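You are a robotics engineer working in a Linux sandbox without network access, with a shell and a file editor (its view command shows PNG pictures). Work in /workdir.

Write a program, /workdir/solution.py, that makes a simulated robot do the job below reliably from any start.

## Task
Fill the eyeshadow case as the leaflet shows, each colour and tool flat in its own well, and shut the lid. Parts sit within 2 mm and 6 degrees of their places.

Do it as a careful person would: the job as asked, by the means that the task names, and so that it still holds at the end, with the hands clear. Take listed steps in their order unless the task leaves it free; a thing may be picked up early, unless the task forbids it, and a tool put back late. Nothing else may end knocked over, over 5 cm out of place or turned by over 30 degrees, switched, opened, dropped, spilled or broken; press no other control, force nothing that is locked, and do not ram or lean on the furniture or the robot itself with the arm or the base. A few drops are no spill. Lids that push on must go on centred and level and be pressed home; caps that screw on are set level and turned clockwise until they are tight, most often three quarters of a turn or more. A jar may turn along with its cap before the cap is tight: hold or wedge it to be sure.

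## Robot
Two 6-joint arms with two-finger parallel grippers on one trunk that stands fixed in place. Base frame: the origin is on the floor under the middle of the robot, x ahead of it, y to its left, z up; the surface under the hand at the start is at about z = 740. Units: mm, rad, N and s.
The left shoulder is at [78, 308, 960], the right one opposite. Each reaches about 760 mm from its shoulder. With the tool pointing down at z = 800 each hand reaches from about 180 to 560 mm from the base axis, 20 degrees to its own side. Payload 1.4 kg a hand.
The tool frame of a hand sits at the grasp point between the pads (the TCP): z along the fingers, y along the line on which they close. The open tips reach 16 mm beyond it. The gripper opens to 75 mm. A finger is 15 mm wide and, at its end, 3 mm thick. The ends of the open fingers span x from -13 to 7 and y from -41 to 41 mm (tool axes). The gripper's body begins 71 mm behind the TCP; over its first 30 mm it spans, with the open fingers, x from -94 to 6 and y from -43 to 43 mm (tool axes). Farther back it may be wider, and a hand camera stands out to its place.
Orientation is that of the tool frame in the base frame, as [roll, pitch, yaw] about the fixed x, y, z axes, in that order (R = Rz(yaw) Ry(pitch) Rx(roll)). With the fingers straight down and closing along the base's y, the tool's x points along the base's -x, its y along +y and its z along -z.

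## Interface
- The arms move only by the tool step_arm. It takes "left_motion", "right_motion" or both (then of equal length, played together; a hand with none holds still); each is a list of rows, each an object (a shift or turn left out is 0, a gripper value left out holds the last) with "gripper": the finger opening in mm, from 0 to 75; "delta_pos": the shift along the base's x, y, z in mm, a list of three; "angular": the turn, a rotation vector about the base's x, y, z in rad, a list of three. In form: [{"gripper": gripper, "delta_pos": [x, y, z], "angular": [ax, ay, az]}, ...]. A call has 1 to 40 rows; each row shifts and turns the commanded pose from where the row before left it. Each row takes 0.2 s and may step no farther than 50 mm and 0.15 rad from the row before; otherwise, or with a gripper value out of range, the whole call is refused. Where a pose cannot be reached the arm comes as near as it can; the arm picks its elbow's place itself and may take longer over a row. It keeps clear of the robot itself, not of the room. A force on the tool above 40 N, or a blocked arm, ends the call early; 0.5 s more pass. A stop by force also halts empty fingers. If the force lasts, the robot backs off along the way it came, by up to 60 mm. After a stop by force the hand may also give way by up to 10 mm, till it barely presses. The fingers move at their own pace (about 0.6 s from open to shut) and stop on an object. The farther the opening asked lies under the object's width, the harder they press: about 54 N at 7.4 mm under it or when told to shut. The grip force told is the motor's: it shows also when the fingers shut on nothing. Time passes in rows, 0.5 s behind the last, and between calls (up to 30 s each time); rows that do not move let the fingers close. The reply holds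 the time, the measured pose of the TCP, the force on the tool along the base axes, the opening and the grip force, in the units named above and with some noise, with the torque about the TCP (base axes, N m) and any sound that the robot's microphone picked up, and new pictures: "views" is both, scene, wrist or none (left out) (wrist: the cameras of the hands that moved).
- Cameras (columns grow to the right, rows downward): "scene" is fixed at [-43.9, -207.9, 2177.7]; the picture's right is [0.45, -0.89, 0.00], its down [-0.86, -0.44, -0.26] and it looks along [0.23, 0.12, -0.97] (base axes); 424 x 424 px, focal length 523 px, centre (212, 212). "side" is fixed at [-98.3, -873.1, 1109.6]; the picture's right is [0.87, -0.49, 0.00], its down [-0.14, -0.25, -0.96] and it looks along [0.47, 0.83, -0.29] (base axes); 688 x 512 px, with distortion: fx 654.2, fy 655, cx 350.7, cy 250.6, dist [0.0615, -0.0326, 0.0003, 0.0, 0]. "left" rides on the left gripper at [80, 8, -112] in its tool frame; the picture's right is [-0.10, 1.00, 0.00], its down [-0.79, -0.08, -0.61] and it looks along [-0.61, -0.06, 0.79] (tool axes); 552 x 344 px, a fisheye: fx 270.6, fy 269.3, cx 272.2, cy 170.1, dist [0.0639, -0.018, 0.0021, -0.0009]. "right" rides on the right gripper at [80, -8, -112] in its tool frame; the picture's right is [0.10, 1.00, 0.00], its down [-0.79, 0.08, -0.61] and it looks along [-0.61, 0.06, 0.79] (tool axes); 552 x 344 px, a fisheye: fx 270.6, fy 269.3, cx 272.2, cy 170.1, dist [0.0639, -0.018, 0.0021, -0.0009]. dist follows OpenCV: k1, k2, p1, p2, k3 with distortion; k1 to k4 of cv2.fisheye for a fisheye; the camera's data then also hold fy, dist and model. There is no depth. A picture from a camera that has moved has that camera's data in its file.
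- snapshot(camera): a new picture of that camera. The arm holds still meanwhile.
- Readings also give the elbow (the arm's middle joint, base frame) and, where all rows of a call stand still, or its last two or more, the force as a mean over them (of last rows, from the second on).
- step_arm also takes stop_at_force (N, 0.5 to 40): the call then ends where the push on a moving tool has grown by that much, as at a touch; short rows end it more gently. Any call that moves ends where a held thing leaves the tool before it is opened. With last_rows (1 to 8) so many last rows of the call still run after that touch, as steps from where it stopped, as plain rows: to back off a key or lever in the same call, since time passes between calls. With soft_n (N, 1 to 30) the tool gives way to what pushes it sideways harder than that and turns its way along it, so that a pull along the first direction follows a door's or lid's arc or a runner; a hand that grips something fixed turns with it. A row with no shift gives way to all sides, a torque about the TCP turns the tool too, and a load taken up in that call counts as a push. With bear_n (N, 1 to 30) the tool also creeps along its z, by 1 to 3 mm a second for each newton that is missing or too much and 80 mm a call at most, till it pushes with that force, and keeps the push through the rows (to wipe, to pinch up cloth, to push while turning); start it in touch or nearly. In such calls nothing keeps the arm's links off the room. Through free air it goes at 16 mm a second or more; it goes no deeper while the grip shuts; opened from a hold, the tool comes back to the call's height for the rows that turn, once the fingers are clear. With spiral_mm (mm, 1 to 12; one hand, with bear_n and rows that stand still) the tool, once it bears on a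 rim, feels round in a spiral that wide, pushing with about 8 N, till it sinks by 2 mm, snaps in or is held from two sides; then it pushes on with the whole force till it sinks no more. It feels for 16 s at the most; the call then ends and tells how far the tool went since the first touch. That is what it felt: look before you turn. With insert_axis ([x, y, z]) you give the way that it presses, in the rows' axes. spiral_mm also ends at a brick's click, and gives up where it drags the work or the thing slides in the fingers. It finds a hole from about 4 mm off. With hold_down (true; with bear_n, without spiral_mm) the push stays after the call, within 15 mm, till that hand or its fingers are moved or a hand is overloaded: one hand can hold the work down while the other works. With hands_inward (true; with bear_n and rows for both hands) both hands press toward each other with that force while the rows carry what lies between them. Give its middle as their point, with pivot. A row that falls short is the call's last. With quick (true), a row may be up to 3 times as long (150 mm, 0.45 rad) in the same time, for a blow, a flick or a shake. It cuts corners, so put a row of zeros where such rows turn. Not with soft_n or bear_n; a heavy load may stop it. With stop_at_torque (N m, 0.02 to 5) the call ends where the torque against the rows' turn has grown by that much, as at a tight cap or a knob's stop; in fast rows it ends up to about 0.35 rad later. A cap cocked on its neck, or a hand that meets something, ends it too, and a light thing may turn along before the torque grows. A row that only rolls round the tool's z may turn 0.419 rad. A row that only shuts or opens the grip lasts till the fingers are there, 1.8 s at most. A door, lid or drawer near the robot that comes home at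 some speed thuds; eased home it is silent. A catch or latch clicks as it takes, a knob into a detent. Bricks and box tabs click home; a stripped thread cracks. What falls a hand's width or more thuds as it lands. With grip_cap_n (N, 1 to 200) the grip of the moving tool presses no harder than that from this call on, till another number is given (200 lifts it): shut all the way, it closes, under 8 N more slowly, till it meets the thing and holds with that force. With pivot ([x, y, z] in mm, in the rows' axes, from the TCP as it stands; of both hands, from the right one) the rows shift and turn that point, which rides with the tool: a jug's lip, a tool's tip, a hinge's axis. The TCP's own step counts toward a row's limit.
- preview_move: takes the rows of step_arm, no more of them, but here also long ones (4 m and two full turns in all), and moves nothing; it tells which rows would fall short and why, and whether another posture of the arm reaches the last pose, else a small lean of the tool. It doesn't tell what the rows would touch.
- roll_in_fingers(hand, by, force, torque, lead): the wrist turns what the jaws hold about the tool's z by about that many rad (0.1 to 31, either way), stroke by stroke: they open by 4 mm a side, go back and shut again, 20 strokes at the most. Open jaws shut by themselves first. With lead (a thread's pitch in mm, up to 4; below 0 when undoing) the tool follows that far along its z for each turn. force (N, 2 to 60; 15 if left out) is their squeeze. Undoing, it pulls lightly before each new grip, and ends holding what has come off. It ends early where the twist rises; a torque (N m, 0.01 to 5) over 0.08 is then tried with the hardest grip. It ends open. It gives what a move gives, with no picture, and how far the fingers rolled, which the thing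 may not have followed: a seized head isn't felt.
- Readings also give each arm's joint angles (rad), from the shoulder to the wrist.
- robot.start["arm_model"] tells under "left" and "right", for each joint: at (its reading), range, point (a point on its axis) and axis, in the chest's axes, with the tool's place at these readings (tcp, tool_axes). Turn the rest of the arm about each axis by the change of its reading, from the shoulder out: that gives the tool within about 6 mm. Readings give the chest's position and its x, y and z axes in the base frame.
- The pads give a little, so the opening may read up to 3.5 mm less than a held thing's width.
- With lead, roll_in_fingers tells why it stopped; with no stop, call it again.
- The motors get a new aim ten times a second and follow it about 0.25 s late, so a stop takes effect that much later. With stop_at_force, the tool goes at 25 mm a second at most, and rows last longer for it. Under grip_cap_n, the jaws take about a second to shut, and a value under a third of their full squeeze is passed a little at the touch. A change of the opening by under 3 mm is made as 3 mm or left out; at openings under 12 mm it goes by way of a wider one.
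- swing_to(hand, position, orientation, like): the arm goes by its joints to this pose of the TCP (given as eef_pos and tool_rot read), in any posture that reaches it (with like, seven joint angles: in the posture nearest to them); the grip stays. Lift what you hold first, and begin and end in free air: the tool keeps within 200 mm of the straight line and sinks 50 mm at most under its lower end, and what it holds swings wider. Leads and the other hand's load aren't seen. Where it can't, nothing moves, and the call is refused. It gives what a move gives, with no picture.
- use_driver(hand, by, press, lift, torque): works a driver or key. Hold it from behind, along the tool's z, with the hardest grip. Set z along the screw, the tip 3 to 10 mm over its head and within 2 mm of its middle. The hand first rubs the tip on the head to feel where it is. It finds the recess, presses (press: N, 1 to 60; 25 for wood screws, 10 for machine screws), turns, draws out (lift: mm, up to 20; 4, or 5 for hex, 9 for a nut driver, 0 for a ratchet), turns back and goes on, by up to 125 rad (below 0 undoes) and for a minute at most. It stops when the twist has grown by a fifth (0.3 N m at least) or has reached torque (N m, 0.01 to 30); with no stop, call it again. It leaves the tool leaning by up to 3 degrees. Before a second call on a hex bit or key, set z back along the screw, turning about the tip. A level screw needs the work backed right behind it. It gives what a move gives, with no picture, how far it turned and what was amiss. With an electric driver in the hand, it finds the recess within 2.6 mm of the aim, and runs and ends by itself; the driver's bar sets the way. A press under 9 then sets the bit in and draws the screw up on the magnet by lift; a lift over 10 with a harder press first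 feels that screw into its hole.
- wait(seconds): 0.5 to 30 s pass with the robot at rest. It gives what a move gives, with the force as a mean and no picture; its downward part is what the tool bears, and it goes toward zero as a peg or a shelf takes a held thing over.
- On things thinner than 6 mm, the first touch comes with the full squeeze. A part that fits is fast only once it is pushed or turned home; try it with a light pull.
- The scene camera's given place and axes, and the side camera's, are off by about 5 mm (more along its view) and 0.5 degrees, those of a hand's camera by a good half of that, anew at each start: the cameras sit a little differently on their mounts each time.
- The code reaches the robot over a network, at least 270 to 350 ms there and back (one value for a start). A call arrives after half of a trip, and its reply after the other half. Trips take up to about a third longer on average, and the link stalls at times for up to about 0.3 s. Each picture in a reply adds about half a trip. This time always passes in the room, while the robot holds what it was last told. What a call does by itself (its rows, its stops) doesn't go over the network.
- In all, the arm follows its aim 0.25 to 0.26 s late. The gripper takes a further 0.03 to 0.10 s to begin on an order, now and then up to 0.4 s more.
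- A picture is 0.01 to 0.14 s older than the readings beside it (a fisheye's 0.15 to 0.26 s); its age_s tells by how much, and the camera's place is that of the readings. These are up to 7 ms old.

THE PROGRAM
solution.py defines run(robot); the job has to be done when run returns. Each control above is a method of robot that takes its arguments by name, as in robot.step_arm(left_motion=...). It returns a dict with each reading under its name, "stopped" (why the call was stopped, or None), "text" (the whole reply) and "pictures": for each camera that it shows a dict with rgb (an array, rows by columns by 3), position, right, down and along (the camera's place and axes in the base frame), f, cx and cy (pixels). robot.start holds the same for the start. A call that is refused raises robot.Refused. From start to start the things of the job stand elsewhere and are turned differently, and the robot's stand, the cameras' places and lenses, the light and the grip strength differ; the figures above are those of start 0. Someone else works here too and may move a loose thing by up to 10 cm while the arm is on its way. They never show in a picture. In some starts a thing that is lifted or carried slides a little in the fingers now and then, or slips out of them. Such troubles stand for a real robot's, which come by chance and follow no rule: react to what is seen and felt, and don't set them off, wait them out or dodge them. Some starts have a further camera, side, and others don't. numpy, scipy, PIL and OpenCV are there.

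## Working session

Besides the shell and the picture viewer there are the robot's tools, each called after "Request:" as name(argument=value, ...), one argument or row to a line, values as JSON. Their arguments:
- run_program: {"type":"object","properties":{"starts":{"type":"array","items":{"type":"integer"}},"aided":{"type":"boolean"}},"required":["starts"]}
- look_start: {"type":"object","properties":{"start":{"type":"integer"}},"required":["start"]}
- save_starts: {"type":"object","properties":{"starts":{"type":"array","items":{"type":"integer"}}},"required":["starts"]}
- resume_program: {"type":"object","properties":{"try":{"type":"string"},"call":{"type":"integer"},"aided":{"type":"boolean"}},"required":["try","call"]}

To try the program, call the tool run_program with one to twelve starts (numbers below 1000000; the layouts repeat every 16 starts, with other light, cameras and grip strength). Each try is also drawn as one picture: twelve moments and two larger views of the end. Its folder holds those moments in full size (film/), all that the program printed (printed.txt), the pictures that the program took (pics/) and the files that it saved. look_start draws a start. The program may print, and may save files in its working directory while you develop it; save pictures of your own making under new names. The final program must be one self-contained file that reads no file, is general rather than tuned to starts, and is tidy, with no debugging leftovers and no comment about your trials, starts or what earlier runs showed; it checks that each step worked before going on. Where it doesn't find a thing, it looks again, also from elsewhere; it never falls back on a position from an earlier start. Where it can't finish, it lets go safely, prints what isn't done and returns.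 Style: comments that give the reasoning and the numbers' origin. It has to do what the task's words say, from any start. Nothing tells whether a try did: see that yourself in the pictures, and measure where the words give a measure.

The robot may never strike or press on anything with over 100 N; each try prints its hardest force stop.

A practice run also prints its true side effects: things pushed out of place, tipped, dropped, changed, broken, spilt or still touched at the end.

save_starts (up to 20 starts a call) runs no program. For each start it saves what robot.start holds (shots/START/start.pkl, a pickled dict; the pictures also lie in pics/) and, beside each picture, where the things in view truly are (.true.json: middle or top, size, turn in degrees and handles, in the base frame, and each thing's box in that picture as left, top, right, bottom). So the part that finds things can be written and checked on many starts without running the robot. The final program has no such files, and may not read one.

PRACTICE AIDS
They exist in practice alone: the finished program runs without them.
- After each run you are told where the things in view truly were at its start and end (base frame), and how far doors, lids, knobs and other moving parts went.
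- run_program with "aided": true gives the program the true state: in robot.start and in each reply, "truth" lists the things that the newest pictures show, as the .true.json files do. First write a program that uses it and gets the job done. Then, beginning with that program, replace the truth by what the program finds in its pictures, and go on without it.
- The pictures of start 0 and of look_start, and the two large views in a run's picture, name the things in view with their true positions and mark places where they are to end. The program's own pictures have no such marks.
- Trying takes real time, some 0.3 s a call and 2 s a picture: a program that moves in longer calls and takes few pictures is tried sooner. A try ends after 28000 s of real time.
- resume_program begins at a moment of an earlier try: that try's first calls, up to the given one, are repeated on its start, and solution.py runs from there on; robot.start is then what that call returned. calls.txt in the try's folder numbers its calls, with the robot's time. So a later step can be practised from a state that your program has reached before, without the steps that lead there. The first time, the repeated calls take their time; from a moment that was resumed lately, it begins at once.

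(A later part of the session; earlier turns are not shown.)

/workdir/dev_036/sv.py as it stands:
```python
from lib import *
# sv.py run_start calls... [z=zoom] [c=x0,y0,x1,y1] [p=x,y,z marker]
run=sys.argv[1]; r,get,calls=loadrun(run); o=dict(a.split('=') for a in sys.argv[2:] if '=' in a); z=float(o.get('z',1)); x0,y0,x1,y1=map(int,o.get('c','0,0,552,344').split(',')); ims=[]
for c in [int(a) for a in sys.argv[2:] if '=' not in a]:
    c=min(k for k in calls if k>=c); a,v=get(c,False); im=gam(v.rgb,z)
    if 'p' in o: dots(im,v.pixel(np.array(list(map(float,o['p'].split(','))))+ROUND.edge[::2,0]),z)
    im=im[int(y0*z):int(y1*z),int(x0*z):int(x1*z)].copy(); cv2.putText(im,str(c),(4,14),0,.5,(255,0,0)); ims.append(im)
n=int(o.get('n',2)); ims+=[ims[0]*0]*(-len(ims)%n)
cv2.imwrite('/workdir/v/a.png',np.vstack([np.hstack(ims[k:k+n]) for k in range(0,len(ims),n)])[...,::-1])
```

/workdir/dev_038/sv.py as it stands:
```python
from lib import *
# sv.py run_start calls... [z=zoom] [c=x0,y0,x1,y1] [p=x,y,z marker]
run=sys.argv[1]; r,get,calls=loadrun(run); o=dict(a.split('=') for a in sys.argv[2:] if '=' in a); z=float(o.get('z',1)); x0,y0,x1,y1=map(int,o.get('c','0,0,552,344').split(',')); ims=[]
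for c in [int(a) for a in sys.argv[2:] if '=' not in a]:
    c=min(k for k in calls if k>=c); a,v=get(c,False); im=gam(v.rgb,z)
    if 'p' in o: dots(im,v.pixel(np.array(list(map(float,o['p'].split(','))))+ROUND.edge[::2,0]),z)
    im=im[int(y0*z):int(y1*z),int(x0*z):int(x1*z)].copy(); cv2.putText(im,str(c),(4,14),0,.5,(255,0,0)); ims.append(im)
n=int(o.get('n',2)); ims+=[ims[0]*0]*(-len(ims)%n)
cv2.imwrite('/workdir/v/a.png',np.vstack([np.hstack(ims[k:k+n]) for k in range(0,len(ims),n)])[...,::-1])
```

```bash
cd /workdir; for r in runs/0[23]*_start{10,26,42,58,74,90,106,122}; do [ -f $r/log.txt ] || continue; echo == $r; awk '/found purple/{p=1} p&&/found purple|shove|level|DONE purple|FAILED purple|plan purple/{print} /DONE purple/{exit}' $r/log.txt | cut -c1-200 | head -24; done
```

```text
== runs/021_start10
== runs/022_start10
== runs/023_start10
== runs/027_start10
88 284 found purple [254.   316.04 -10.62] [-0. -0.  1.] -19.60 True 1.90
88 284 plan purple inf None False
88 284 plan purple inf None False
88 284 shove 12.27 [254.   316.04 -10.62] [261.71 309.19  -7.07] [250.81 310.72  -7.07] [ 0.79 -0.11 -0.6 ] [-0.6   0.08 -0.8 ] 3.26
92 306 shoved [ -6.74   0.52 -25.21] [16.07 -1.89 20.35]
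98 323 found purple [257.8  313.28 -10.61] [0. 0. 1.] -19.60 True 2.18
98 323 plan purple inf None False
98 323 plan purple inf None False
98 323 FAILED purple no hand can take the purple
== runs/029_start10
37 126 found purple [253.45 314.74 -10.61] [0. 0. 1.] -19.60 True 2.08
37 126 plan purple inf None False
37 126 plan purple inf None False
37 126 shove 13.35 [253.45 314.74 -10.61] [261.15 307.88  -7.07] [231.39 312.09  -7.07] [ 0.79 -0.11 -0.6 ] [-0.6   0.08 -0.8 ] 2.56
40 150 shoved [ 8.18 -3.03  3.73]
46 164 found purple [255.53 313.02 -10.58] [-0. -0.  1.] -19.60 True 1.94
46 164 plan purple inf None False
46 164 plan purple inf None False
46 164 shove 17.04 [255.53 313.02 -10.58] [266.6  317.95  -7.5 ] [234.76 322.51  -7.5 ] [ 0.81 -0.12 -0.57] [ 0.57 -0.08  0.82] 2.66
49 187 shoved [ 8.39 -1.68  4.16]
52 196 found purple [249.79 315.9  -10.61] [ 0. -0.  1.] -19.60 True 2.31
52 196 plan purple inf None False
52 196 plan purple inf None False
52 196 shove -0.00 [249.79 315.9  -10.61] [250.19 290.74  -5.29] [235.07 376.42  -5.29] [ 0.81 -0.11 -0.57] [0.56 0.42 0.71] 2.81
55 219 shoved [  4.61 -10.34  -3.91]
71 274 found purple [268.85 334.55 -10.61] [ 0. -0.  1.] -19.60 True 1.79
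71 274 plan purple inf None False
71 274 plan purple inf None False
71 274 FAILED purple no hand can take the purple
== runs/030_start10
37 130 found purple [257.   313.09 -10.58] [ 0. -0.  1.] -19.60 True 2.00
37 130 plan purple inf None False
37 130 plan purple inf None False
37 130 shove 5.33 [257.   313.09 -10.58] [249.11 288.25  -6.66] [256.32 338.74  -6.66] [ 0.77 -0.11 -0.63] [ 0.62 -0.09  0.78] 5.37
39 141 shove sight ([ 1.83  0.13 -0.  ] -0.27 0.98)
41 151 shoved [6.6  0.23 8.62]
57 197 found purple [259.85 334.19 -10.63] [0. 0. 1.] -19.60 True 1.89
57 197 plan purple inf None False
57 197 plan purple inf None False
57 197 shove 5.05 [259.85 334.19 -10.63] [252.71 309.13  -6.66] [256.17 339.94  -6.66] [ 0.77 -0.09 -0.63] [ 0.63 -0.07  0.78] 5.21
59 208 shove sight ([ 4.49 -2.24  0.  ] -0.29 0.98)
59 208 shove 7.37 [259.85 334.19 -10.63] [252.91 309.12  -7.07] [256.45 339.92  -7.07] [ 0.79 -0.09 -0.6 ] [ 0.6  -0.07  0.8 ] 4.59
61 215 shove sight ([-1.06  0.43 -0.  ] -0.36 0.98)
63 223 shoved [ 1.88 -0.46 -3.18]
71 242 found purple [264.54 360.89 -10.62] [ 0. -0.  1.] -19.60 True 1.94
71 242 plan purple inf None False
71 242 plan purple inf None False
71 242 shove -0.34 [264.54 360.89 -10.62] [275.07 353.27  -7.94] [199.28 358.91  -7.94] [ 0.84 -0.06 -0.54] [-0.54  0.04 -0.84] 2.66
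73 257 shove sight None
76 274 shoved [ 3.12 -0.97 -5.31]
79 282 found purple [257.   358.13 -10.63] [ 0. -0.  1.] -19.60 True 1.87
79 282 plan purple inf None False
79 282 plan purple inf None False
79 282 shove -0.16 [257.   358.13 -10.63] [274.09 358.45  -7.24] [201.61 394.63  -7.24] [ 0.85 -0.07 -0.52] [-0.49  0.25 -0.83] 2.58
== runs/031_start10
35 124 found purple [256.53 313.1  -10.6 ] [ 0. -0.  1.] -19.60 True 2.02
35 124 plan purple inf None False
35 124 plan purple inf None False
35 124 shove 4.91 [256.53 313.1  -10.6 ] [248.62 288.27  -6.66] [255.88 338.75  -6.66] [ 0.77 -0.11 -0.63] [ 0.62 -0.09  0.78] 5.63
37 137 shove sight ([ 3.01 -0.07 -0.  ] -0.29 1.00)
44 155 shoved [2.3  0.06 1.96]
47 163 found purple [252.11 319.87 -10.62] [ 0. -0.  1.] -19.60 True 1.71
47 163 plan purple inf None False
47 163 plan purple inf None False
47 163 shove -2.00 [252.11 319.87 -10.62] [254.33 296.06  -5.61] [238.05 385.59  -5.61] [ 0.83 -0.11 -0.54] [0.53 0.45 0.72] 4.77
50 175 shove sight ([ 5.47  0.18 -0.  ] -0.42 0.92)
50 175 shove 6.93 [252.11 319.87 -10.62] [244.44 294.97  -6.66] [251.2  345.52  -6.66] [ 0.77 -0.1  -0.63] [ 0.62 -0.08  0.78] 5.55
52 184 shove sight ([ 1.85 -1.27 -0.  ] -0.29 0.98)
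59 202 shoved [ 2.63 -0.84  1.96]
62 210 found purple [257.03 323.48 -10.61] [ 0. -0.  1.] -19.60 True 2.01
62 210 plan purple inf None False
62 210 plan purple inf None False
62 210 shove 8.84 [257.03 323.48 -10.61] [249.48 298.55  -6.66] [254.72 339.21  -6.66] [ 0.77 -0.1  -0.63] [ 0.62 -0.08  0.78] 6.53
64 221 shove sight ([ 2.84  0.41 -0.  ] -0.31 1.00)
71 239 shoved [ 2.   -2.41  2.3 ]
79 260 found purple [259.54 357.2  -10.63] [0. 0. 1.] -19.60 True 2.14
79 260 plan purple inf None False
79 260 plan purple inf None False
79 260 shove -1.52 [259.54 357.2  -10.63] [272.16 359.73  -7.24] [204.22 393.8   -7.24] [ 0.85 -0.07 -0.52] [-0.49  0.25 -0.83] 4.25
== runs/022_start26
== runs/023_start26
== runs/027_start26
83 245 found purple [253.25 315.36 -10.62] [0. 0. 1.] -19.60 True 2.20
83 245 plan purple inf None False
83 245 plan purple inf None False
83 245 shove 12.48 [253.25 315.36 -10.62] [260.95 308.51  -7.07] [250.06 310.05  -7.07] [ 0.79 -0.11 -0.6 ] [-0.6   0.08 -0.8 ] 2.85
86 267 shoved [ -6.44  -0.49 -25.56] [15.73 -2.64 21.45]
90 276 found purple [251.14 314.04 -10.6 ] [0. 0. 1.] -19.60 True 1.62
90 276 plan purple inf None False
90 276 plan purple inf None False
90 276 shove 13.51 [251.14 314.04 -10.6 ] [260.45 318.48  -7.07] [254.51 319.33  -7.07] [ 0.79 -0.11 -0.6 ] [ 0.6  -0.09  0.8 ] 4.69
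93 296 shoved [ 2.12 -0.67  3.24] [3.92 0.09 3.9 ]
98 306 found purple [255.85 311.83 -10.59] [0. 0. 1.] -19.60 True 2.11
98 306 plan purple inf None False
98 306 plan purple inf None False
98 306 shove 19.09 [255.85 311.83 -10.59] [265.08 303.97  -7.5 ] [254.19 305.55  -7.5 ] [ 0.81 -0.12 -0.57] [-0.57  0.08 -0.82] 2.12
101 328 shoved [ 3.85 -3.93  0.99] [-1.8   1.78  2.91]
104 336 found purple [244.66 315.3  -10.56] [ 0. -0.  1.] -19.60 True 1.61
104 336 plan purple inf None False
104 336 plan purple inf None False
104 336 shove -2.80 [244.66 315.3  -10.56] [244.4  290.02  -4.99] [229.48 375.73  -4.99] [ 0.79 -0.11 -0.6 ] [0.59 0.4  0.7 ] 3.71
107 358 shoved [-0.92 -0.38 -4.8 ] [ 5.22 -3.83 -4.14]
115 380 found purple [262.58 371.76 -10.59] [0. 0. 1.] -19.60 True 2.18
115 380 plan purple inf None False
115 380 plan purple inf None False
115 380 shove -6.13 [262.58 371.76 -10.59] [274.07 363.87  -8.16] [203.2  368.13  -8.16] [ 0.85 -0.05 -0.53] [-0.53  0.03 -0.85] 5.13
== runs/031_start26
31 93 found purple [253.5  315.64 -10.63] [-0.  0.  1.] -19.60 True 2.24
31 93 plan purple inf None False
31 93 plan purple inf None False
31 93 shove 4.30 [253.5  315.64 -10.63] [245.67 290.79  -6.66] [252.76 341.29  -6.66] [ 0.77 -0.11 -0.63] [ 0.62 -0.09  0.78] 7.96
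33 106 shove sight ([ 3.95 -1.75 -0.  ] -0.31 1.00)
40 123 shoved [-1.11 -1.28 -4.02]
47 141 found purple [262.36 356.83 -10.58] [-0. -0.  1.] -19.60 True 2.14
47 141 plan purple inf None False
47 141 plan purple inf None False
47 141 shove 2.66 [262.36 356.83 -10.58] [272.84 349.14  -7.94] [197.09 355.26  -7.94] [ 0.84 -0.07 -0.54] [-0.54  0.04 -0.84] 3.43
49 156 shove sight ([ 3.65 -1.49 -0.  ] -0.48 1.00)
49 156 FAILED purple no hand can take the purple
== runs/032_start26
31 99 found purple [253.62 315.28 -10.62] [-0. -0.  1.] -19.60 True 2.16
31 99 plan purple inf None False
31 99 plan purple inf None False
31 99 shove 4.40 [253.62 315.28 -10.62] [245.77 290.43  -6.66] [252.89 340.93  -6.66] [ 0.77 -0.11 -0.63] [ 0.62 -0.09  0.78] 7.56
33 114 shove sight ([ 3.33 -1.32 -0.  ] -0.36 0.98)
40 131 shoved [-0.01  0.06  1.98]
47 154 found purple [263.73 360.1  -10.66] [-0. -0.  1.] -19.60 True 1.58
47 154 plan purple inf None False
47 154 plan purple inf None False
47 154 shove -0.47 [263.73 360.1  -10.66] [272.75 364.47  -7.24] [208.23 396.43  -7.24] [ 0.85 -0.06 -0.52] [-0.49  0.24 -0.83] 2.72
50 170 shove sight ([ 2.89 -3.17 -0.  ] -0.52 0.98)
50 170 shove 0.21 [263.73 360.1  -10.66] [269.19 366.22  -7.24] [217.32 392.18  -7.24] [ 0.85 -0.07 -0.52] [-0.49  0.25 -0.83] 3.17
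53 182 shove sight ([-0.39 -0.11 -0.  ] -0.61 1.00)
60 204 shoved [ 2.43 -3.68 -5.09]
70 234 found purple [262.14 358.19 -10.6 ] [-0. -0.  1.] -19.60 True 2.17
70 234 plan purple inf None False
70 234 plan purple inf None False
70 234 shove 1.27 [262.14 358.19 -10.6 ] [271.17 362.53  -7.24] [206.74 394.68  -7.24] [ 0.85 -0.07 -0.52] [-0.49  0.25 -0.83] 4.14
73 249 shove sight ([ 1.64 -1.76 -0.  ] -0.50 1.00)
80 272 shoved [ 2.28 -3.59 -5.27]
125 411 shove 0.87 [237.88 375.29 -10.99] [256.1  368.53  -7.07] [180.23 372.85  -7.07] [ 0.8  -0.05 -0.6 ] [-0.6   0.03 -0.8 ] 13.58
127 431 shove sight ([-0.26 -1.78  0.  ] 0.17 0.83)
134 452 shoved [ 3.45 -1.91 -1.  ]
== runs/033_start26
31 95 found purple [253.48 315.56 -10.66] [ 0. -0.  1.] -19.60 True 2.21
31 95 plan purple inf None False
31 95 plan purple inf None False
31 95 shove -1.04 [253.48 315.56 -10.66] [255.56 291.73  -5.61] [239.45 383.33  -5.61] [ 0.83 -0.12 -0.54] [0.53 0.44 0.72] 2.45
34 109 shove sight ([ 6.19 -2.08  0.  ] -0.35 0.94)
34 109 shove 5.89 [253.48 315.56 -10.66] [245.59 290.73  -6.66] [253.08 343.19  -6.66] [ 0.77 -0.11 -0.63] [ 0.62 -0.09  0.78] 2.21
36 119 shove sight ([ 1.38 -0.89 -0.  ] -0.34 0.98)
36 119 shove 7.30 [253.48 315.56 -10.66] [245.83 290.7   -7.07] [253.37 343.16  -7.07] [ 0.79 -0.11 -0.6 ] [ 0.6  -0.09  0.8 ] 4.76
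38 128 shove sight ([-2.31  0.52 -0.  ] -0.35 1.00)
48 151 shoved [ 0.16 -0.19 -0.92]
56 174 found purple [262.85 361.04 -10.6 ] [-0. -0.  1.] -19.60 True 1.56
56 174 plan purple inf None False
56 174 plan purple inf None False
56 174 shove -0.79 [262.85 361.04 -10.6 ] [271.07 365.44  -6.88] [204.73 398.24  -6.88] [ 0.84 -0.06 -0.54] [-0.51  0.25 -0.82] 2.41
59 194 shove sight ([ 4.81 -2.93 -0.  ] -0.55 1.00)
59 194 shove 0.24 [262.85 361.04 -10.6 ] [268.31 367.17  -7.24] [205.67 398.42  -7.24] [ 0.85 -0.07 -0.52] [-0.49  0.25 -0.83] 3.07
61 206 shove sight ([-1.89 -0.26 -0.01] -0.66 1.00)
71 234 shoved [-0.67 -2.13 -4.24]
77 248 found purple [259.77 361.54 -10.64] [-0. -0.  1.] -19.60 True 2.19
77 248 plan purple inf None False
77 248 plan purple inf None False
77 248 shove -1.45 [259.77 361.54 -10.64] [270.3  353.91  -7.94] [192.52 359.75  -7.94] [ 0.84 -0.06 -0.54] [-0.54  0.04 -0.84] 6.89
79 267 shove sight ([ 2.67 -2.25 -0.  ] -0.57 0.98)
89 297 shoved [ 4.12 -3.13  2.21]
== runs/034_start26
31 104 found purple [253.44 315.13 -10.63] [-0. -0.  1.] -19.60 True 2.12
31 104 plan purple inf None False
31 104 plan purple inf None False
31 104 shove -0.96 [253.44 315.13 -10.63] [255.52 291.3   -5.61] [239.43 382.9   -5.61] [ 0.83 -0.12 -0.54] [0.53 0.44 0.72] 2.21
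34 122 shove sight ([ 6.59 -1.48 -0.  ] -0.37 0.92)
34 122 FAILED purple no hand can take the purple
== runs/035_start26
31 103 found purple [253.91 315.15 -10.62] [0. 0. 1.] -19.60 True 2.13
31 103 plan purple inf None False
31 103 plan purple inf None False
31 103 shove 4.42 [253.91 315.15 -10.62] [246.07 290.3   -6.66] [253.45 342.78  -6.66] [ 0.77 -0.11 -0.63] [ 0.62 -0.09  0.78] 7.50
33 118 shove sight ([ 3.58 -1.43 -0.  ] -0.30 1.00)
35 124   level [-1.53 -0.09  0.09]
36 128 shoved [-1.87 -3.05 -4.25]
43 152 found purple [270.84 354.   -10.61] [-0.  0.  1.] -19.60 True 1.55
43 152 plan purple inf None False
43 152 plan purple inf None False
43 152 shove 3.58 [270.84 354.   -10.61] [273.33 346.95  -7.94] [253.4  348.61  -7.94] [ 0.84 -0.07 -0.54] [-0.54  0.05 -0.84] 2.70
45 166 shove sight ([ 4.18 -3.5  -0.  ] -0.54 1.00)
45 166 FAILED purple no hand can take the purple
== runs/027_start42
85 250 found purple [254.86 314.54 -10.62] [0. 0. 1.] -19.60 True 2.25
85 250 plan purple inf None False
85 250 plan purple inf None False
85 250 shove 16.41 [254.86 314.54 -10.62] [264.12 306.71  -7.5 ] [253.23 308.25  -7.5 ] [ 0.81 -0.11 -0.57] [-0.57  0.08 -0.82] 3.22
88 272 shoved [ 3.29 -0.42 -0.97] [ 2.7  -0.97 10.34]
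93 288 found purple [245.59 314.08 -10.6 ] [0. 0. 1.] -19.60 True 2.16
93 288 plan purple inf None False
93 288 plan purple inf None False
93 288 shove -2.29 [245.59 314.08 -10.6 ] [245.3  288.79  -4.99] [230.5  374.52  -4.99] [ 0.79 -0.11 -0.6 ] [0.59 0.39 0.7 ] 2.39
96 310 shoved [-1.09 -2.37 -4.51] [ 5.37 -3.61 -3.98]
104 330 found purple [257.36 386.84 -10.6 ] [-0.  0.  1.] -19.60 True 2.08
104 330 plan purple inf None False
104 330 plan purple inf None False
104 330 shove -8.01 [257.36 386.84 -10.6 ] [274.01 378.99  -8.16] [198.07 381.96  -8.16] [ 0.85 -0.03 -0.53] [-0.53  0.02 -0.85] 5.82
108 366 shoved [ 1.55 -3.57  0.41] [6.52 2.63 0.57]
116 385 found purple [197.45 391.56 -10.63] [-0. -0.  1.] -19.60 True 1.42
116 385 plan purple 19.83 (left (0 47) 2.00) False
116 385 plan purple 19.83 (left (0 47) 2.00) False
134 431 found purple [105.71 293.6    1.35] [ 0. -0.  1.] -7.60 True 1.53
134 431 plan purple 23.60 (left (0 27) 0.73) False
134 431 plan purple 23.60 (left (0 27) 0.73) False
151 474 found purple [106.17 292.86   1.35] [-0. -0.  1.] -7.60 True 1.50
151 474 plan purple 30.00 (left (0 33) 1.00) False
151 474 plan purple 30.00 (left (0 33) 1.00) False
== runs/031_start42
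31 92 found purple [253.38 315.4  -10.63] [ 0. -0.  1.] -19.60 True 2.40
31 92 plan purple inf None False
31 92 plan purple inf None False
31 92 shove -1.15 [253.38 315.4  -10.63] [255.47 291.58  -5.61] [239.69 381.2   -5.61] [ 0.83 -0.12 -0.54] [0.53 0.44 0.72] 2.73
33 105 shove sight ([ 6.39 -1.65 -0.  ] -0.38 1.00)
33 105 shove 5.85 [253.38 315.4  -10.63] [245.51 290.56  -6.66] [252.68 341.06  -6.66] [ 0.77 -0.11 -0.63] [ 0.62 -0.09  0.78] 2.36
35 114 shove sight ([ 2.3  -1.65 -0.  ] -0.36 1.00)
35 114 shove 7.54 [253.38 315.4  -10.63] [245.73 290.54  -7.07] [252.99 341.02  -7.07] [ 0.79 -0.11 -0.6 ] [ 0.6  -0.09  0.8 ] 3.90
38 124 shove sight ([-1.44  0.59 -0.  ] -0.40 0.98)
45 141 shoved [-0.75  0.57 -0.47]
53 164 found purple [262.51 359.85 -10.6 ] [ 0. -0.  1.] -19.60 True 1.87
53 164 plan purple inf None False
53 164 plan purple inf None False
53 164 shove 0.23 [262.51 359.85 -10.6 ] [273.03 352.2   -7.94] [197.25 358.02  -7.94] [ 0.84 -0.06 -0.54] [-0.54  0.04 -0.84] 4.22
55 179 shove sight ([ 3.91 -3.06 -0.  ] -0.61 1.00)
55 179 FAILED purple no hand can take the purple
== runs/032_start42
31 97 found purple [253.98 315.89 -10.63] [ 0. -0.  1.] -19.60 True 2.31
31 97 plan purple inf None False
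31 97 plan purple inf None False
31 97 shove -1.04 [253.98 315.89 -10.63] [256.04 292.06  -5.61] [240.36 381.7   -5.61] [ 0.83 -0.12 -0.54] [0.54 0.44 0.72] 2.42
34 111 shove sight ([ 5.99 -2.44 -0.  ] -0.40 1.00)
34 111 shove 5.86 [253.98 315.89 -10.63] [246.05 291.06  -6.66] [253.34 341.54  -6.66] [ 0.77 -0.11 -0.63] [ 0.62 -0.09  0.78] 2.33
36 122 shove sight ([ 2.46 -0.99 -0.  ] -0.42 1.00)
36 122 shove 7.57 [253.98 315.89 -10.63] [246.3  291.03  -7.07] [253.62 341.5   -7.07] [ 0.79 -0.11 -0.6 ] [ 0.6  -0.09  0.8 ] 3.80
39 132 shove sight ([-1.73  0.96 -0.  ] -0.42 1.00)
46 149 shoved [ 0.45 -1.4   1.05]
54 173 found purple [256.16 356.64 -10.6 ] [ 0. -0.  1.] -19.60 True 1.80
< truncated lines 248-679 >
...e False
587 1627 shove 17.15 [255.93 312.91 -10.6 ] [267.   317.83  -7.5 ] [256.11 319.4   -7.5 ] [ 0.81 -0.12 -0.57] [ 0.57 -0.08  0.82] 2.25
590 1642 shoved [ 2.88 -3.16  2.03] [19.29 -5.65 60.98]
594 1652 found purple [251.02 314.5  -10.63] [-0. -0.  1.] -19.60 True 1.70
594 1652 plan purple inf None False
594 1652 plan purple inf None False
594 1652 shove 15.36 [251.02 314.5  -10.63] [258.71 307.63  -7.07] [252.77 308.48  -7.07] [ 0.79 -0.11 -0.6 ] [-0.6   0.09 -0.8 ] 4.89
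597 1672 shoved [ 1.85 -3.49  2.81] [ 5.64 -2.49 16.35]
600 1683 found purple [253.23 313.18 -10.61] [ 0. -0.  1.] -19.60 True 2.32
600 1683 plan purple inf None False
600 1683 plan purple inf None False
600 1683 shove 14.68 [253.23 313.18 -10.61] [262.54 317.6   -7.07] [251.66 319.18  -7.07] [ 0.79 -0.11 -0.6 ] [ 0.6  -0.09  0.8 ] 2.62
603 1702 shoved [ -5.27  -1.52 -18.07] [26.72 -5.58 73.61]
609 1716 found purple [268.4  317.7  -10.66] [ 0. -0.  1.] -19.60 True 1.83
609 1716 plan purple inf None False
609 1716 plan purple inf None False
609 1716 FAILED purple no hand can take the purple
== runs/025_start106
== runs/026_start106
== runs/027_start106
83 251 found purple [254.32 314.73 -10.65] [-0. -0.  1.] -19.60 True 2.05
83 251 plan purple inf None False
83 251 plan purple inf None False
83 251 shove 12.72 [254.32 314.73 -10.65] [262.01 307.88  -7.07] [251.12 309.42  -7.07] [ 0.79 -0.11 -0.6 ] [-0.6   0.08 -0.8 ] 2.54
86 273 shoved [ 5.1  -1.45  2.26] [ 0.95 -1.54 10.76]
89 282 found purple [251.58 314.18 -10.62] [-0. -0.  1.] -19.60 True 1.69
89 282 plan purple inf None False
89 282 plan purple inf None False
89 282 shove 13.36 [251.58 314.18 -10.62] [260.88 318.61  -7.07] [254.94 319.46  -7.07] [ 0.79 -0.11 -0.6 ] [ 0.6  -0.09  0.8 ] 5.23
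92 302 shoved [ 1.58 -0.28  3.74] [ 4.66 -0.48  4.41]
97 311 found purple [255.33 312.79 -10.59] [ 0. -0.  1.] -19.60 True 2.21
97 311 plan purple inf None False
97 311 plan purple inf None False
97 311 shove 17.19 [255.33 312.79 -10.59] [264.56 304.94  -7.5 ] [253.67 306.51  -7.5 ] [ 0.81 -0.12 -0.57] [-0.57  0.08 -0.82] 3.61
100 336 shoved [ 1.28 -2.35 -5.63] [ 3.33 -0.96  3.51]
103 344 found purple [250.71 314.13 -10.69] [ 0. -0.  1.] -19.60 True 1.64
103 344 plan purple inf None False
103 344 plan purple inf None False
103 344 shove 0.12 [250.71 314.13 -10.69] [251.04 288.97  -5.29] [236.16 374.69  -5.29] [ 0.81 -0.12 -0.57] [0.56 0.42 0.71] 2.51
106 366 shoved [ 1.91  1.38 -5.25] [  2.02 -13.82  -3.76]
116 391 found purple [265.66 340.11 -10.62] [ 0. -0.  1.] -19.60 True 1.64
116 391 plan purple inf None False
116 391 plan purple inf None False
116 391 FAILED purple no hand can take the purple
== runs/029_start106
31 96 found purple [252.43 315.36 -10.62] [-0. -0.  1.] -19.60 True 2.09
31 96 plan purple inf None False
31 96 plan purple inf None False
31 96 shove 12.39 [252.43 315.36 -10.62] [260.13 308.51  -7.07] [230.37 312.7   -7.07] [ 0.79 -0.11 -0.6 ] [-0.6   0.08 -0.8 ] 3.84
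34 122 shoved [ 8.3  -3.66  3.71]
37 134 found purple [256.6  313.   -10.58] [-0. -0.  1.] -19.60 True 2.22
37 134 plan purple inf None False
37 134 plan purple inf None False
37 134 FAILED purple no hand can take the purple
== runs/030_start106
31 97 found purple [252.28 314.94 -10.62] [-0. -0.  1.] -19.60 True 2.11
31 97 plan purple inf None False
31 97 plan purple inf None False
31 97 shove -1.40 [252.28 314.94 -10.62] [254.36 291.11  -5.61] [238.58 380.73  -5.61] [ 0.83 -0.12 -0.54] [0.53 0.44 0.72] 3.21
33 109 shove sight ([ 5.04 -0.8  -0.  ] -0.39 0.98)
33 109 shove 5.29 [252.28 314.94 -10.62] [244.43 290.09  -6.66] [251.55 340.59  -6.66] [ 0.77 -0.11 -0.63] [ 0.62 -0.09  0.78] 4.29
35 117 shove sight ([ 0.88 -0.68 -0.  ] -0.38 0.96)
37 126 shoved [ 4.64 -0.77  4.92]
44 148 found purple [261.81 350.18 -10.64] [0. 0. 1.] -19.60 True 1.90
44 148 plan purple inf None False
44 148 plan purple inf None False
44 148 shove 5.98 [261.81 350.18 -10.64] [255.23 324.97  -6.66] [257.1  345.89  -6.66] [ 0.77 -0.07 -0.63] [ 0.63 -0.06  0.78] 3.95
46 161 shove sight ([ 5.87 -0.65 -0.  ] -0.41 1.00)
46 161 shove 8.66 [261.81 350.18 -10.64] [255.5  324.95  -7.07] [257.37 345.86  -7.07] [ 0.8  -0.07 -0.6 ] [ 0.6  -0.05  0.8 ] 2.15
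49 168 shove sight ([ 2.19 -0.41 -0.  ] -0.43 1.00)
49 168 shove 11.99 [261.81 350.18 -10.64] [256.23 324.88  -7.5 ] [258.11 345.8   -7.5 ] [ 0.82 -0.07 -0.57] [ 0.57 -0.05  0.82] 3.15
52 175 shove sight ([-1.66  0.58 -0.  ] -0.43 1.00)
54 182 shoved [ 4.79 -2.43  6.74]
57 190 found purple [270.29 363.4  -10.61] [ 0. -0.  1.] -19.60 True 2.29
57 190 plan purple inf None False
57 190 plan purple inf None False
57 190 FAILED purple no hand can take the purple
== runs/031_start106
31 96 found purple [252.98 315.38 -10.62] [-0. -0.  1.] -19.60 True 2.06
31 96 plan purple inf None False
31 96 plan purple inf None False
31 96 shove -0.08 [252.98 315.38 -10.62] [255.07 291.56  -5.61] [239.27 381.17  -5.61] [ 0.83 -0.12 -0.54] [0.53 0.44 0.72] 2.93
33 107 shove sight ([ 4.42 -0.77 -0.  ] -0.53 0.96)
33 107 shove 5.19 [252.98 315.38 -10.62] [245.13 290.53  -6.66] [252.25 341.04  -6.66] [ 0.77 -0.11 -0.63] [ 0.62 -0.09  0.78] 4.61
35 115 shove sight ([ 1.93 -1.31 -0.  ] -0.36 1.00)
42 132 shoved [2.18 1.16 1.74]
45 141 found purple [253.28 320.79 -10.62] [-0. -0.  1.] -19.60 True 1.78
45 141 plan purple inf None False
45 141 plan purple inf None False
45 141 shove 5.93 [253.28 320.79 -10.62] [245.63 295.88  -6.66] [252.35 346.44  -6.66] [ 0.77 -0.1  -0.63] [ 0.62 -0.08  0.78] 9.47
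47 155 shove sight ([ 5.42 -1.02 -0.  ] -0.38 1.00)
54 172 shoved [0.18 0.57 0.33]
64 196 found purple [260.71 366.46 -10.64] [ 0. -0.  1.] -19.60 True 1.53
64 196 plan purple inf None False
64 196 plan purple inf None False
64 196 shove 1.13 [260.71 366.46 -10.64] [273.29 369.16  -7.24] [204.9  402.3   -7.24] [ 0.85 -0.06 -0.52] [-0.5   0.24 -0.83] 3.35
67 213 shove sight ([ 5.76 -2.75 -0.  ] -0.55 1.00)
67 213 FAILED purple no hand can take the purple
== runs/032_start106
31 104 found purple [253.07 315.31 -10.63] [ 0. -0.  1.] -19.60 True 2.10
31 104 plan purple inf None False
31 104 plan purple inf None False
31 104 shove -1.22 [253.07 315.31 -10.63] [255.16 291.48  -5.61] [239.38 381.1   -5.61] [ 0.83 -0.12 -0.54] [0.53 0.44 0.72] 2.84
33 120 shove sight ([ 4.73 -1.09 -0.  ] -0.46 1.00)
33 120 shove 5.32 [253.07 315.31 -10.63] [245.21 290.46  -6.66] [252.36 340.96  -6.66] [ 0.77 -0.11 -0.63] [ 0.62 -0.09  0.78] 4.18
35 130 shove sight ([ 1.96 -0.99 -0.  ] -0.38 1.00)
42 147 shoved [2.21 0.74 1.08]
45 156 found purple [256.21 319.55 -10.62] [ 0. -0.  1.] -19.60 True 1.87
45 156 plan purple inf None False
45 156 plan purple inf None False
45 156 shove 6.69 [256.21 319.55 -10.62] [248.53 294.65  -6.66] [255.31 345.19  -6.66] [ 0.77 -0.1  -0.63] [ 0.62 -0.08  0.78] 6.45
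47 173 shove sight ([ 6.28 -1.02 -0.  ] -0.40 0.96)
47 173 shove 9.46 [256.21 319.55 -10.62] [248.79 294.61  -7.07] [255.59 345.16  -7.07] [ 0.79 -0.11 -0.6 ] [ 0.6  -0.08  0.8 ] 4.19
49 181 shove sight ([ 1.66 -0.05 -0.  ] -0.46 1.00)
56 198 shoved [ 3.39 -0.66  2.61]
60 207 found purple [263.71 333.22 -10.61] [ 0. -0.  1.] -19.60 True 2.27
60 207 plan purple inf None False
60 207 plan purple inf None False
60 207 shove -1.00 [263.71 333.22 -10.61] [268.56 339.22  -6.88] [208.8  371.65  -6.88] [ 0.83 -0.09 -0.54] [-0.5   0.27 -0.82] 2.44
62 224 shove sight ([-0.26 -1.47 -0.  ] -0.64 1.00)
69 246 shoved [ 1.98 -2.45 -5.69]
== runs/033_start106
31 97 found purple [253.06 315.53 -10.63] [ 0. -0.  1.] -19.60 True 2.03
31 97 plan purple inf None False
31 97 plan purple inf None False
31 97 shove -1.04 [253.06 315.53 -10.63] [255.16 291.7   -5.61] [238.98 383.28  -5.61] [ 0.83 -0.12 -0.54] [0.53 0.44 0.72] 2.41
34 111 shove sight ([ 5.36 -1.23 -0.  ] -0.49 0.92)
34 111 shove 5.62 [253.06 315.53 -10.63] [245.22 290.68  -6.66] [252.61 343.16  -6.66] [ 0.77 -0.11 -0.63] [ 0.62 -0.09  0.78] 3.12
36 121 shove sight ([ 1.48 -0.9  -0.  ] -0.43 1.00)
36 121 shove 7.07 [253.06 315.53 -10.63] [245.46 290.65  -7.07] [252.9  343.12  -7.07] [ 0.79 -0.11 -0.6 ] [ 0.6  -0.08  0.8 ] 5.56
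38 130 shove sight ([-1.78  0.18 -0.  ] -0.42 0.98)
48 153 shoved [ 1.55 -3.13  1.94]
56 177 found purple [254.67 354.91 -10.6 ] [-0. -0.  1.] -19.60 True 1.85
56 177 plan purple inf None False
56 177 plan purple inf None False
56 177 shove -2.27 [254.67 354.91 -10.6 ] [271.76 355.15  -7.24] [197.68 392.58  -7.24] [ 0.85 -0.07 -0.52] [-0.49  0.25 -0.83] 3.51
58 198 shove sight ([ 3.13 -3.55 -0.  ] -0.66 1.00)
58 198 shove -1.56 [254.67 354.91 -10.6 ] [266.5  357.38  -6.88] [197.05 392.88  -6.88] [ 0.84 -0.07 -0.54] [-0.51  0.26 -0.82] 2.49
60 214 shove sight ([ 1.   -0.1  -0.01] -0.69 1.00)
60 214 shove -1.41 [254.67 354.91 -10.6 ] [267.31 357.35  -7.24] [197.85 392.85  -7.24] [ 0.85 -0.08 -0.52] [-0.49  0.25 -0.83] 3.57
62 229 shove sight ([-0.93 -0.3  -0.01] -0.67 1.00)
72 257 shoved [ 3.53 -2.    2.29]
80 282 found purple [200.7  379.47 -10.61] [ 0. -0.  1.] -19.60 True 1.18
80 282 plan purple 19.77 (left (0 47) 2.03) False
80 282 plan purple 19.77 (left (0 47) 2.03) False
== runs/034_start106
31 109 found purple [252.82 314.99 -10.65] [-0. -0.  1.] -19.60 True 2.15
31 109 plan purple inf None False
31 109 plan purple inf None False
31 109 shove -1.39 [252.82 314.99 -10.65] [254.87 291.16  -5.61] [238.87 382.77  -5.61] [ 0.83 -0.12 -0.54] [0.54 0.44 0.72] 3.18
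34 126 shove sight ([ 4.57 -0.56 -0.  ] -0.50 0.98)
34 126 shove 8.92 [252.82 314.99 -10.65] [244.95 290.15  -6.66] [258.03 382.22  -6.66] [ 0.77 -0.11 -0.63] [ 0.62 -0.09  0.78] 4.75
36 135 shove sight ([ 1.57 -1.14 -0.  ] -0.42 1.00)
46 164 shoved [ 0.48 -9.49 -4.99]
50 173 found purple [256.51 324.06 -10.63] [-0.  0.  1.] -19.60 True 1.71
50 173 plan purple inf None False
50 173 plan purple inf None False
50 173 shove 7.27 [256.51 324.06 -10.63] [248.97 299.12  -6.66] [259.56 381.44  -6.66] [ 0.77 -0.1  -0.63] [ 0.62 -0.08  0.78] 6.88
52 187 shove sight ([ 5.   -0.22 -0.  ] -0.40 1.00)
62 215 shoved [-0.04 -1.56 -6.37]
70 234 found purple [268.64 348.01 -10.62] [ 0. -0.  1.] -19.60 True 2.15
70 234 plan purple inf None False
70 234 plan purple inf None False
70 234 shove 12.31 [268.64 348.01 -10.62] [262.98 322.73  -7.5 ] [267.89 375.5   -7.5 ] [ 0.82 -0.08 -0.57] [ 0.57 -0.05  0.82] 4.80
72 246 shove sight ([ 3.63  2.34 -0.  ] -0.45 1.00)
72 246 FAILED purple no hand can take the purple
== runs/035_start106
31 109 found purple [253.13 314.98 -10.62] [-0. -0.  1.] -19.60 True 2.05
31 109 plan purple inf None False
31 109 plan purple inf None False
31 109 shove -1.09 [253.13 314.98 -10.62] [255.21 291.15  -5.61] [239.11 382.75  -5.61] [ 0.83 -0.12 -0.54] [0.53 0.44 0.72] 2.47
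34 125 shove sight ([ 5.31 -0.63 -0.  ] -0.54 0.98)
34 125 shove 5.57 [253.13 314.98 -10.62] [245.29 290.13  -6.66] [252.68 342.61  -6.66] [ 0.77 -0.11 -0.63] [ 0.62 -0.09  0.78] 3.30
36 136 shove sight ([ 1.26 -1.05 -0.  ] -0.43 1.00)
36 136 shove 6.97 [253.13 314.98 -10.62] [245.52 290.1   -7.07] [252.98 342.58  -7.07] [ 0.79 -0.11 -0.6 ] [ 0.6  -0.08  0.8 ] 5.92
38 145 shove sight ([-1.86  0.38 -0.  ] -0.41 0.94)
40 150   level [-0.86 -0.84 -1.01]
41 155 shoved [-2.17 -1.43 -4.74]
48 177 found purple [258.19 361.23 -10.63] [-0. -0.  1.] -19.60 True 1.84
48 177 plan purple inf None False
48 177 plan purple inf None False
48 177 shove -1.97 [258.19 361.23 -10.63] [273.7  353.23  -7.94] [190.93 359.42  -7.94] [ 0.84 -0.06 -0.54] [-0.54  0.04 -0.84] 3.08
51 202 shove sight ([ 4.74 -3.68 -0.  ] -0.66 1.00)
51 202 shove -0.67 [258.19 361.23 -10.63] [267.22 365.57  -7.24] [201.02 398.64  -7.24] [ 0.85 -0.07 -0.52] [-0.49  0.25 -0.83] 3.76
53 214 shove sight ([-1.27  0.26 -0.01] -0.64 1.00)
55 219   level [ 1.74 -1.86  1.1 ]
56 221   level [ 2.11 -1.9   0.91]
57 223   level [ 2.11 -1.9   0.91]
59 234 shoved [ 6.94 -4.66  2.65]
67 260 found purple [208.93 387.76 -10.62] [ 0. -0.  1.] -19.60 True 1.26
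67 260 plan purple 20.13 (left (0 47) 2.37) False
== runs/038_start122
753 2299 found purple [253.17 314.61 -10.61] [0. 0. 1.] -19.60 True 2.08
753 2299 plan purple inf None False
753 2299 plan purple inf None False
753 2299 shove 4.27 [253.17 314.61 -10.61] [245.35 289.75  -6.66] [252.69 342.24  -6.66] [ 0.77 -0.11 -0.63] [ 0.62 -0.09  0.78] 8.06
756 2315 shove sight ([ 3.63  0.37 -0.  ] -0.61 0.62)
758 2320   level [-1.04 -0.23 -0.64]
759 2324 shoved [-1.77 -3.63 -4.28]
766 2341 found purple [259.66 359.09 -10.61] [0. 0. 1.] -19.60 True 1.56
766 2341 plan purple inf None False
766 2341 plan purple inf None False
766 2341 shove -1.34 [259.66 359.09 -10.61] [272.26 361.68  -7.24] [202.37 396.31  -7.24] [ 0.85 -0.06 -0.52] [-0.49  0.24 -0.83] 3.16
769 2359 shove sight ([ 4.43 -2.79 -0.  ] -0.61 0.90)
769 2359 shove -0.38 [259.66 359.09 -10.61] [268.7  363.43  -7.24] [211.44 392.03  -7.24] [ 0.85 -0.07 -0.52] [-0.49  0.25 -0.83] 2.13
771 2370 shove sight ([ 0.54  0.16 -0.  ] -0.63 0.85)
771 2370 shove -0.11 [259.66 359.09 -10.61] [264.31 365.25  -6.88] [210.63 392.05  -6.88] [ 0.84 -0.07 -0.54] [-0.51  0.26 -0.82] 3.07
773 2380 shove sight ([ 0.71  0.87 -0.  ] -0.49 1.00)
776 2395 shoved [ 9.71 -2.12 -4.9 ]
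779 2404 found purple [260.64 362.65 -10.55] [-0. -0.  1.] -19.60 True 1.79
779 2404 plan purple inf None False
779 2404 plan purple inf None False
779 2404 shove -2.07 [260.64 362.65 -10.55] [271.2  355.06  -7.94] [193.4  360.59  -7.94] [ 0.84 -0.06 -0.54] [-0.54  0.04 -0.84] 5.31
781 2422 shove sight ([ 1.9  -4.83 -0.  ] -0.55 0.96)
783 2427   level [1.73 0.63 0.4 ]
784 2428   level [1.93 0.65 0.2 ]
```

```bash
cd /workdir; python3 dev/sv.py 038_start122 2>/dev/null; python3 dev/sv.py 039_start138 739 741 746 751 754 972 n=3; cat dev/t_far3.py; cat dev/e_far.py
```

```text
from t_far import *
import lib
j,F=setup(10); f=F['purple']; a=j.arms[0]
D=pickle.load(open(sys.argv[1],'rb'))
for arm,e in zip(j.arms,D['errors']): arm.errors=e; arm.origin=D['origin']; arm.yaw=D['yaw']
j.room=Room(D['leaflet'],[x.base() for x in j.arms]); f.p,f.R=D['p'],D['R']
j.room.loose=[f]
print([(n,p.round()) for n,p,R in D['loose'] if np.linalg.norm(p-f.p)<150], D['refused'], a.errors.round(1))
src=open('p7_plan.py').read(); s=src[src.index('def shoves('):src.index('def tip_height')]
s=s.replace("        for gain, length in sorted(gains)[:2]:","        print(way.round(2),len(starts),sorted((round(g,1),l) for g,l in gains)[:2], sorted((round(c,1),g,round(np.degrees(np.arccos(-R[2,2]))),round(room.crowding(p,R,0,fit.p,low=True),1)) for c,p,R,g in starts)[:5])\n        for gain, length in sorted(gains)[:2]:")
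G=shoves.__globals__; exec(s,G)
W=sorted(G['shoves'](j.room,a,f),key=lambda w:w[0])
print(f.p,round(np.linalg.norm((f.p-a.base())[:2]),1), len(W), [ (round(w[0],1), (w[2]-w[1]).round()[:2], round(np.degrees(np.arccos(-w[3][2,2])))) for w in W[:2]])
CAP=560
def experiment(robot):
    j=Job(robot); station_only(j,[0]); arm=j.arms[0]; j.arms=[arm]
    n=which(robot); name={10:'purple',2:'yellow',13:'grey',1:'purple',11:'grey'}.get(n,'purple')
    def stop(fit,name): raise KeyboardInterrupt
    j.put_down=stop; j.insert=lambda name: stop(0,0)
    try: j.fill(name); LOG('DONE',name)
    except Stuck as why: LOG('FAILED',name,why); j.release()
```

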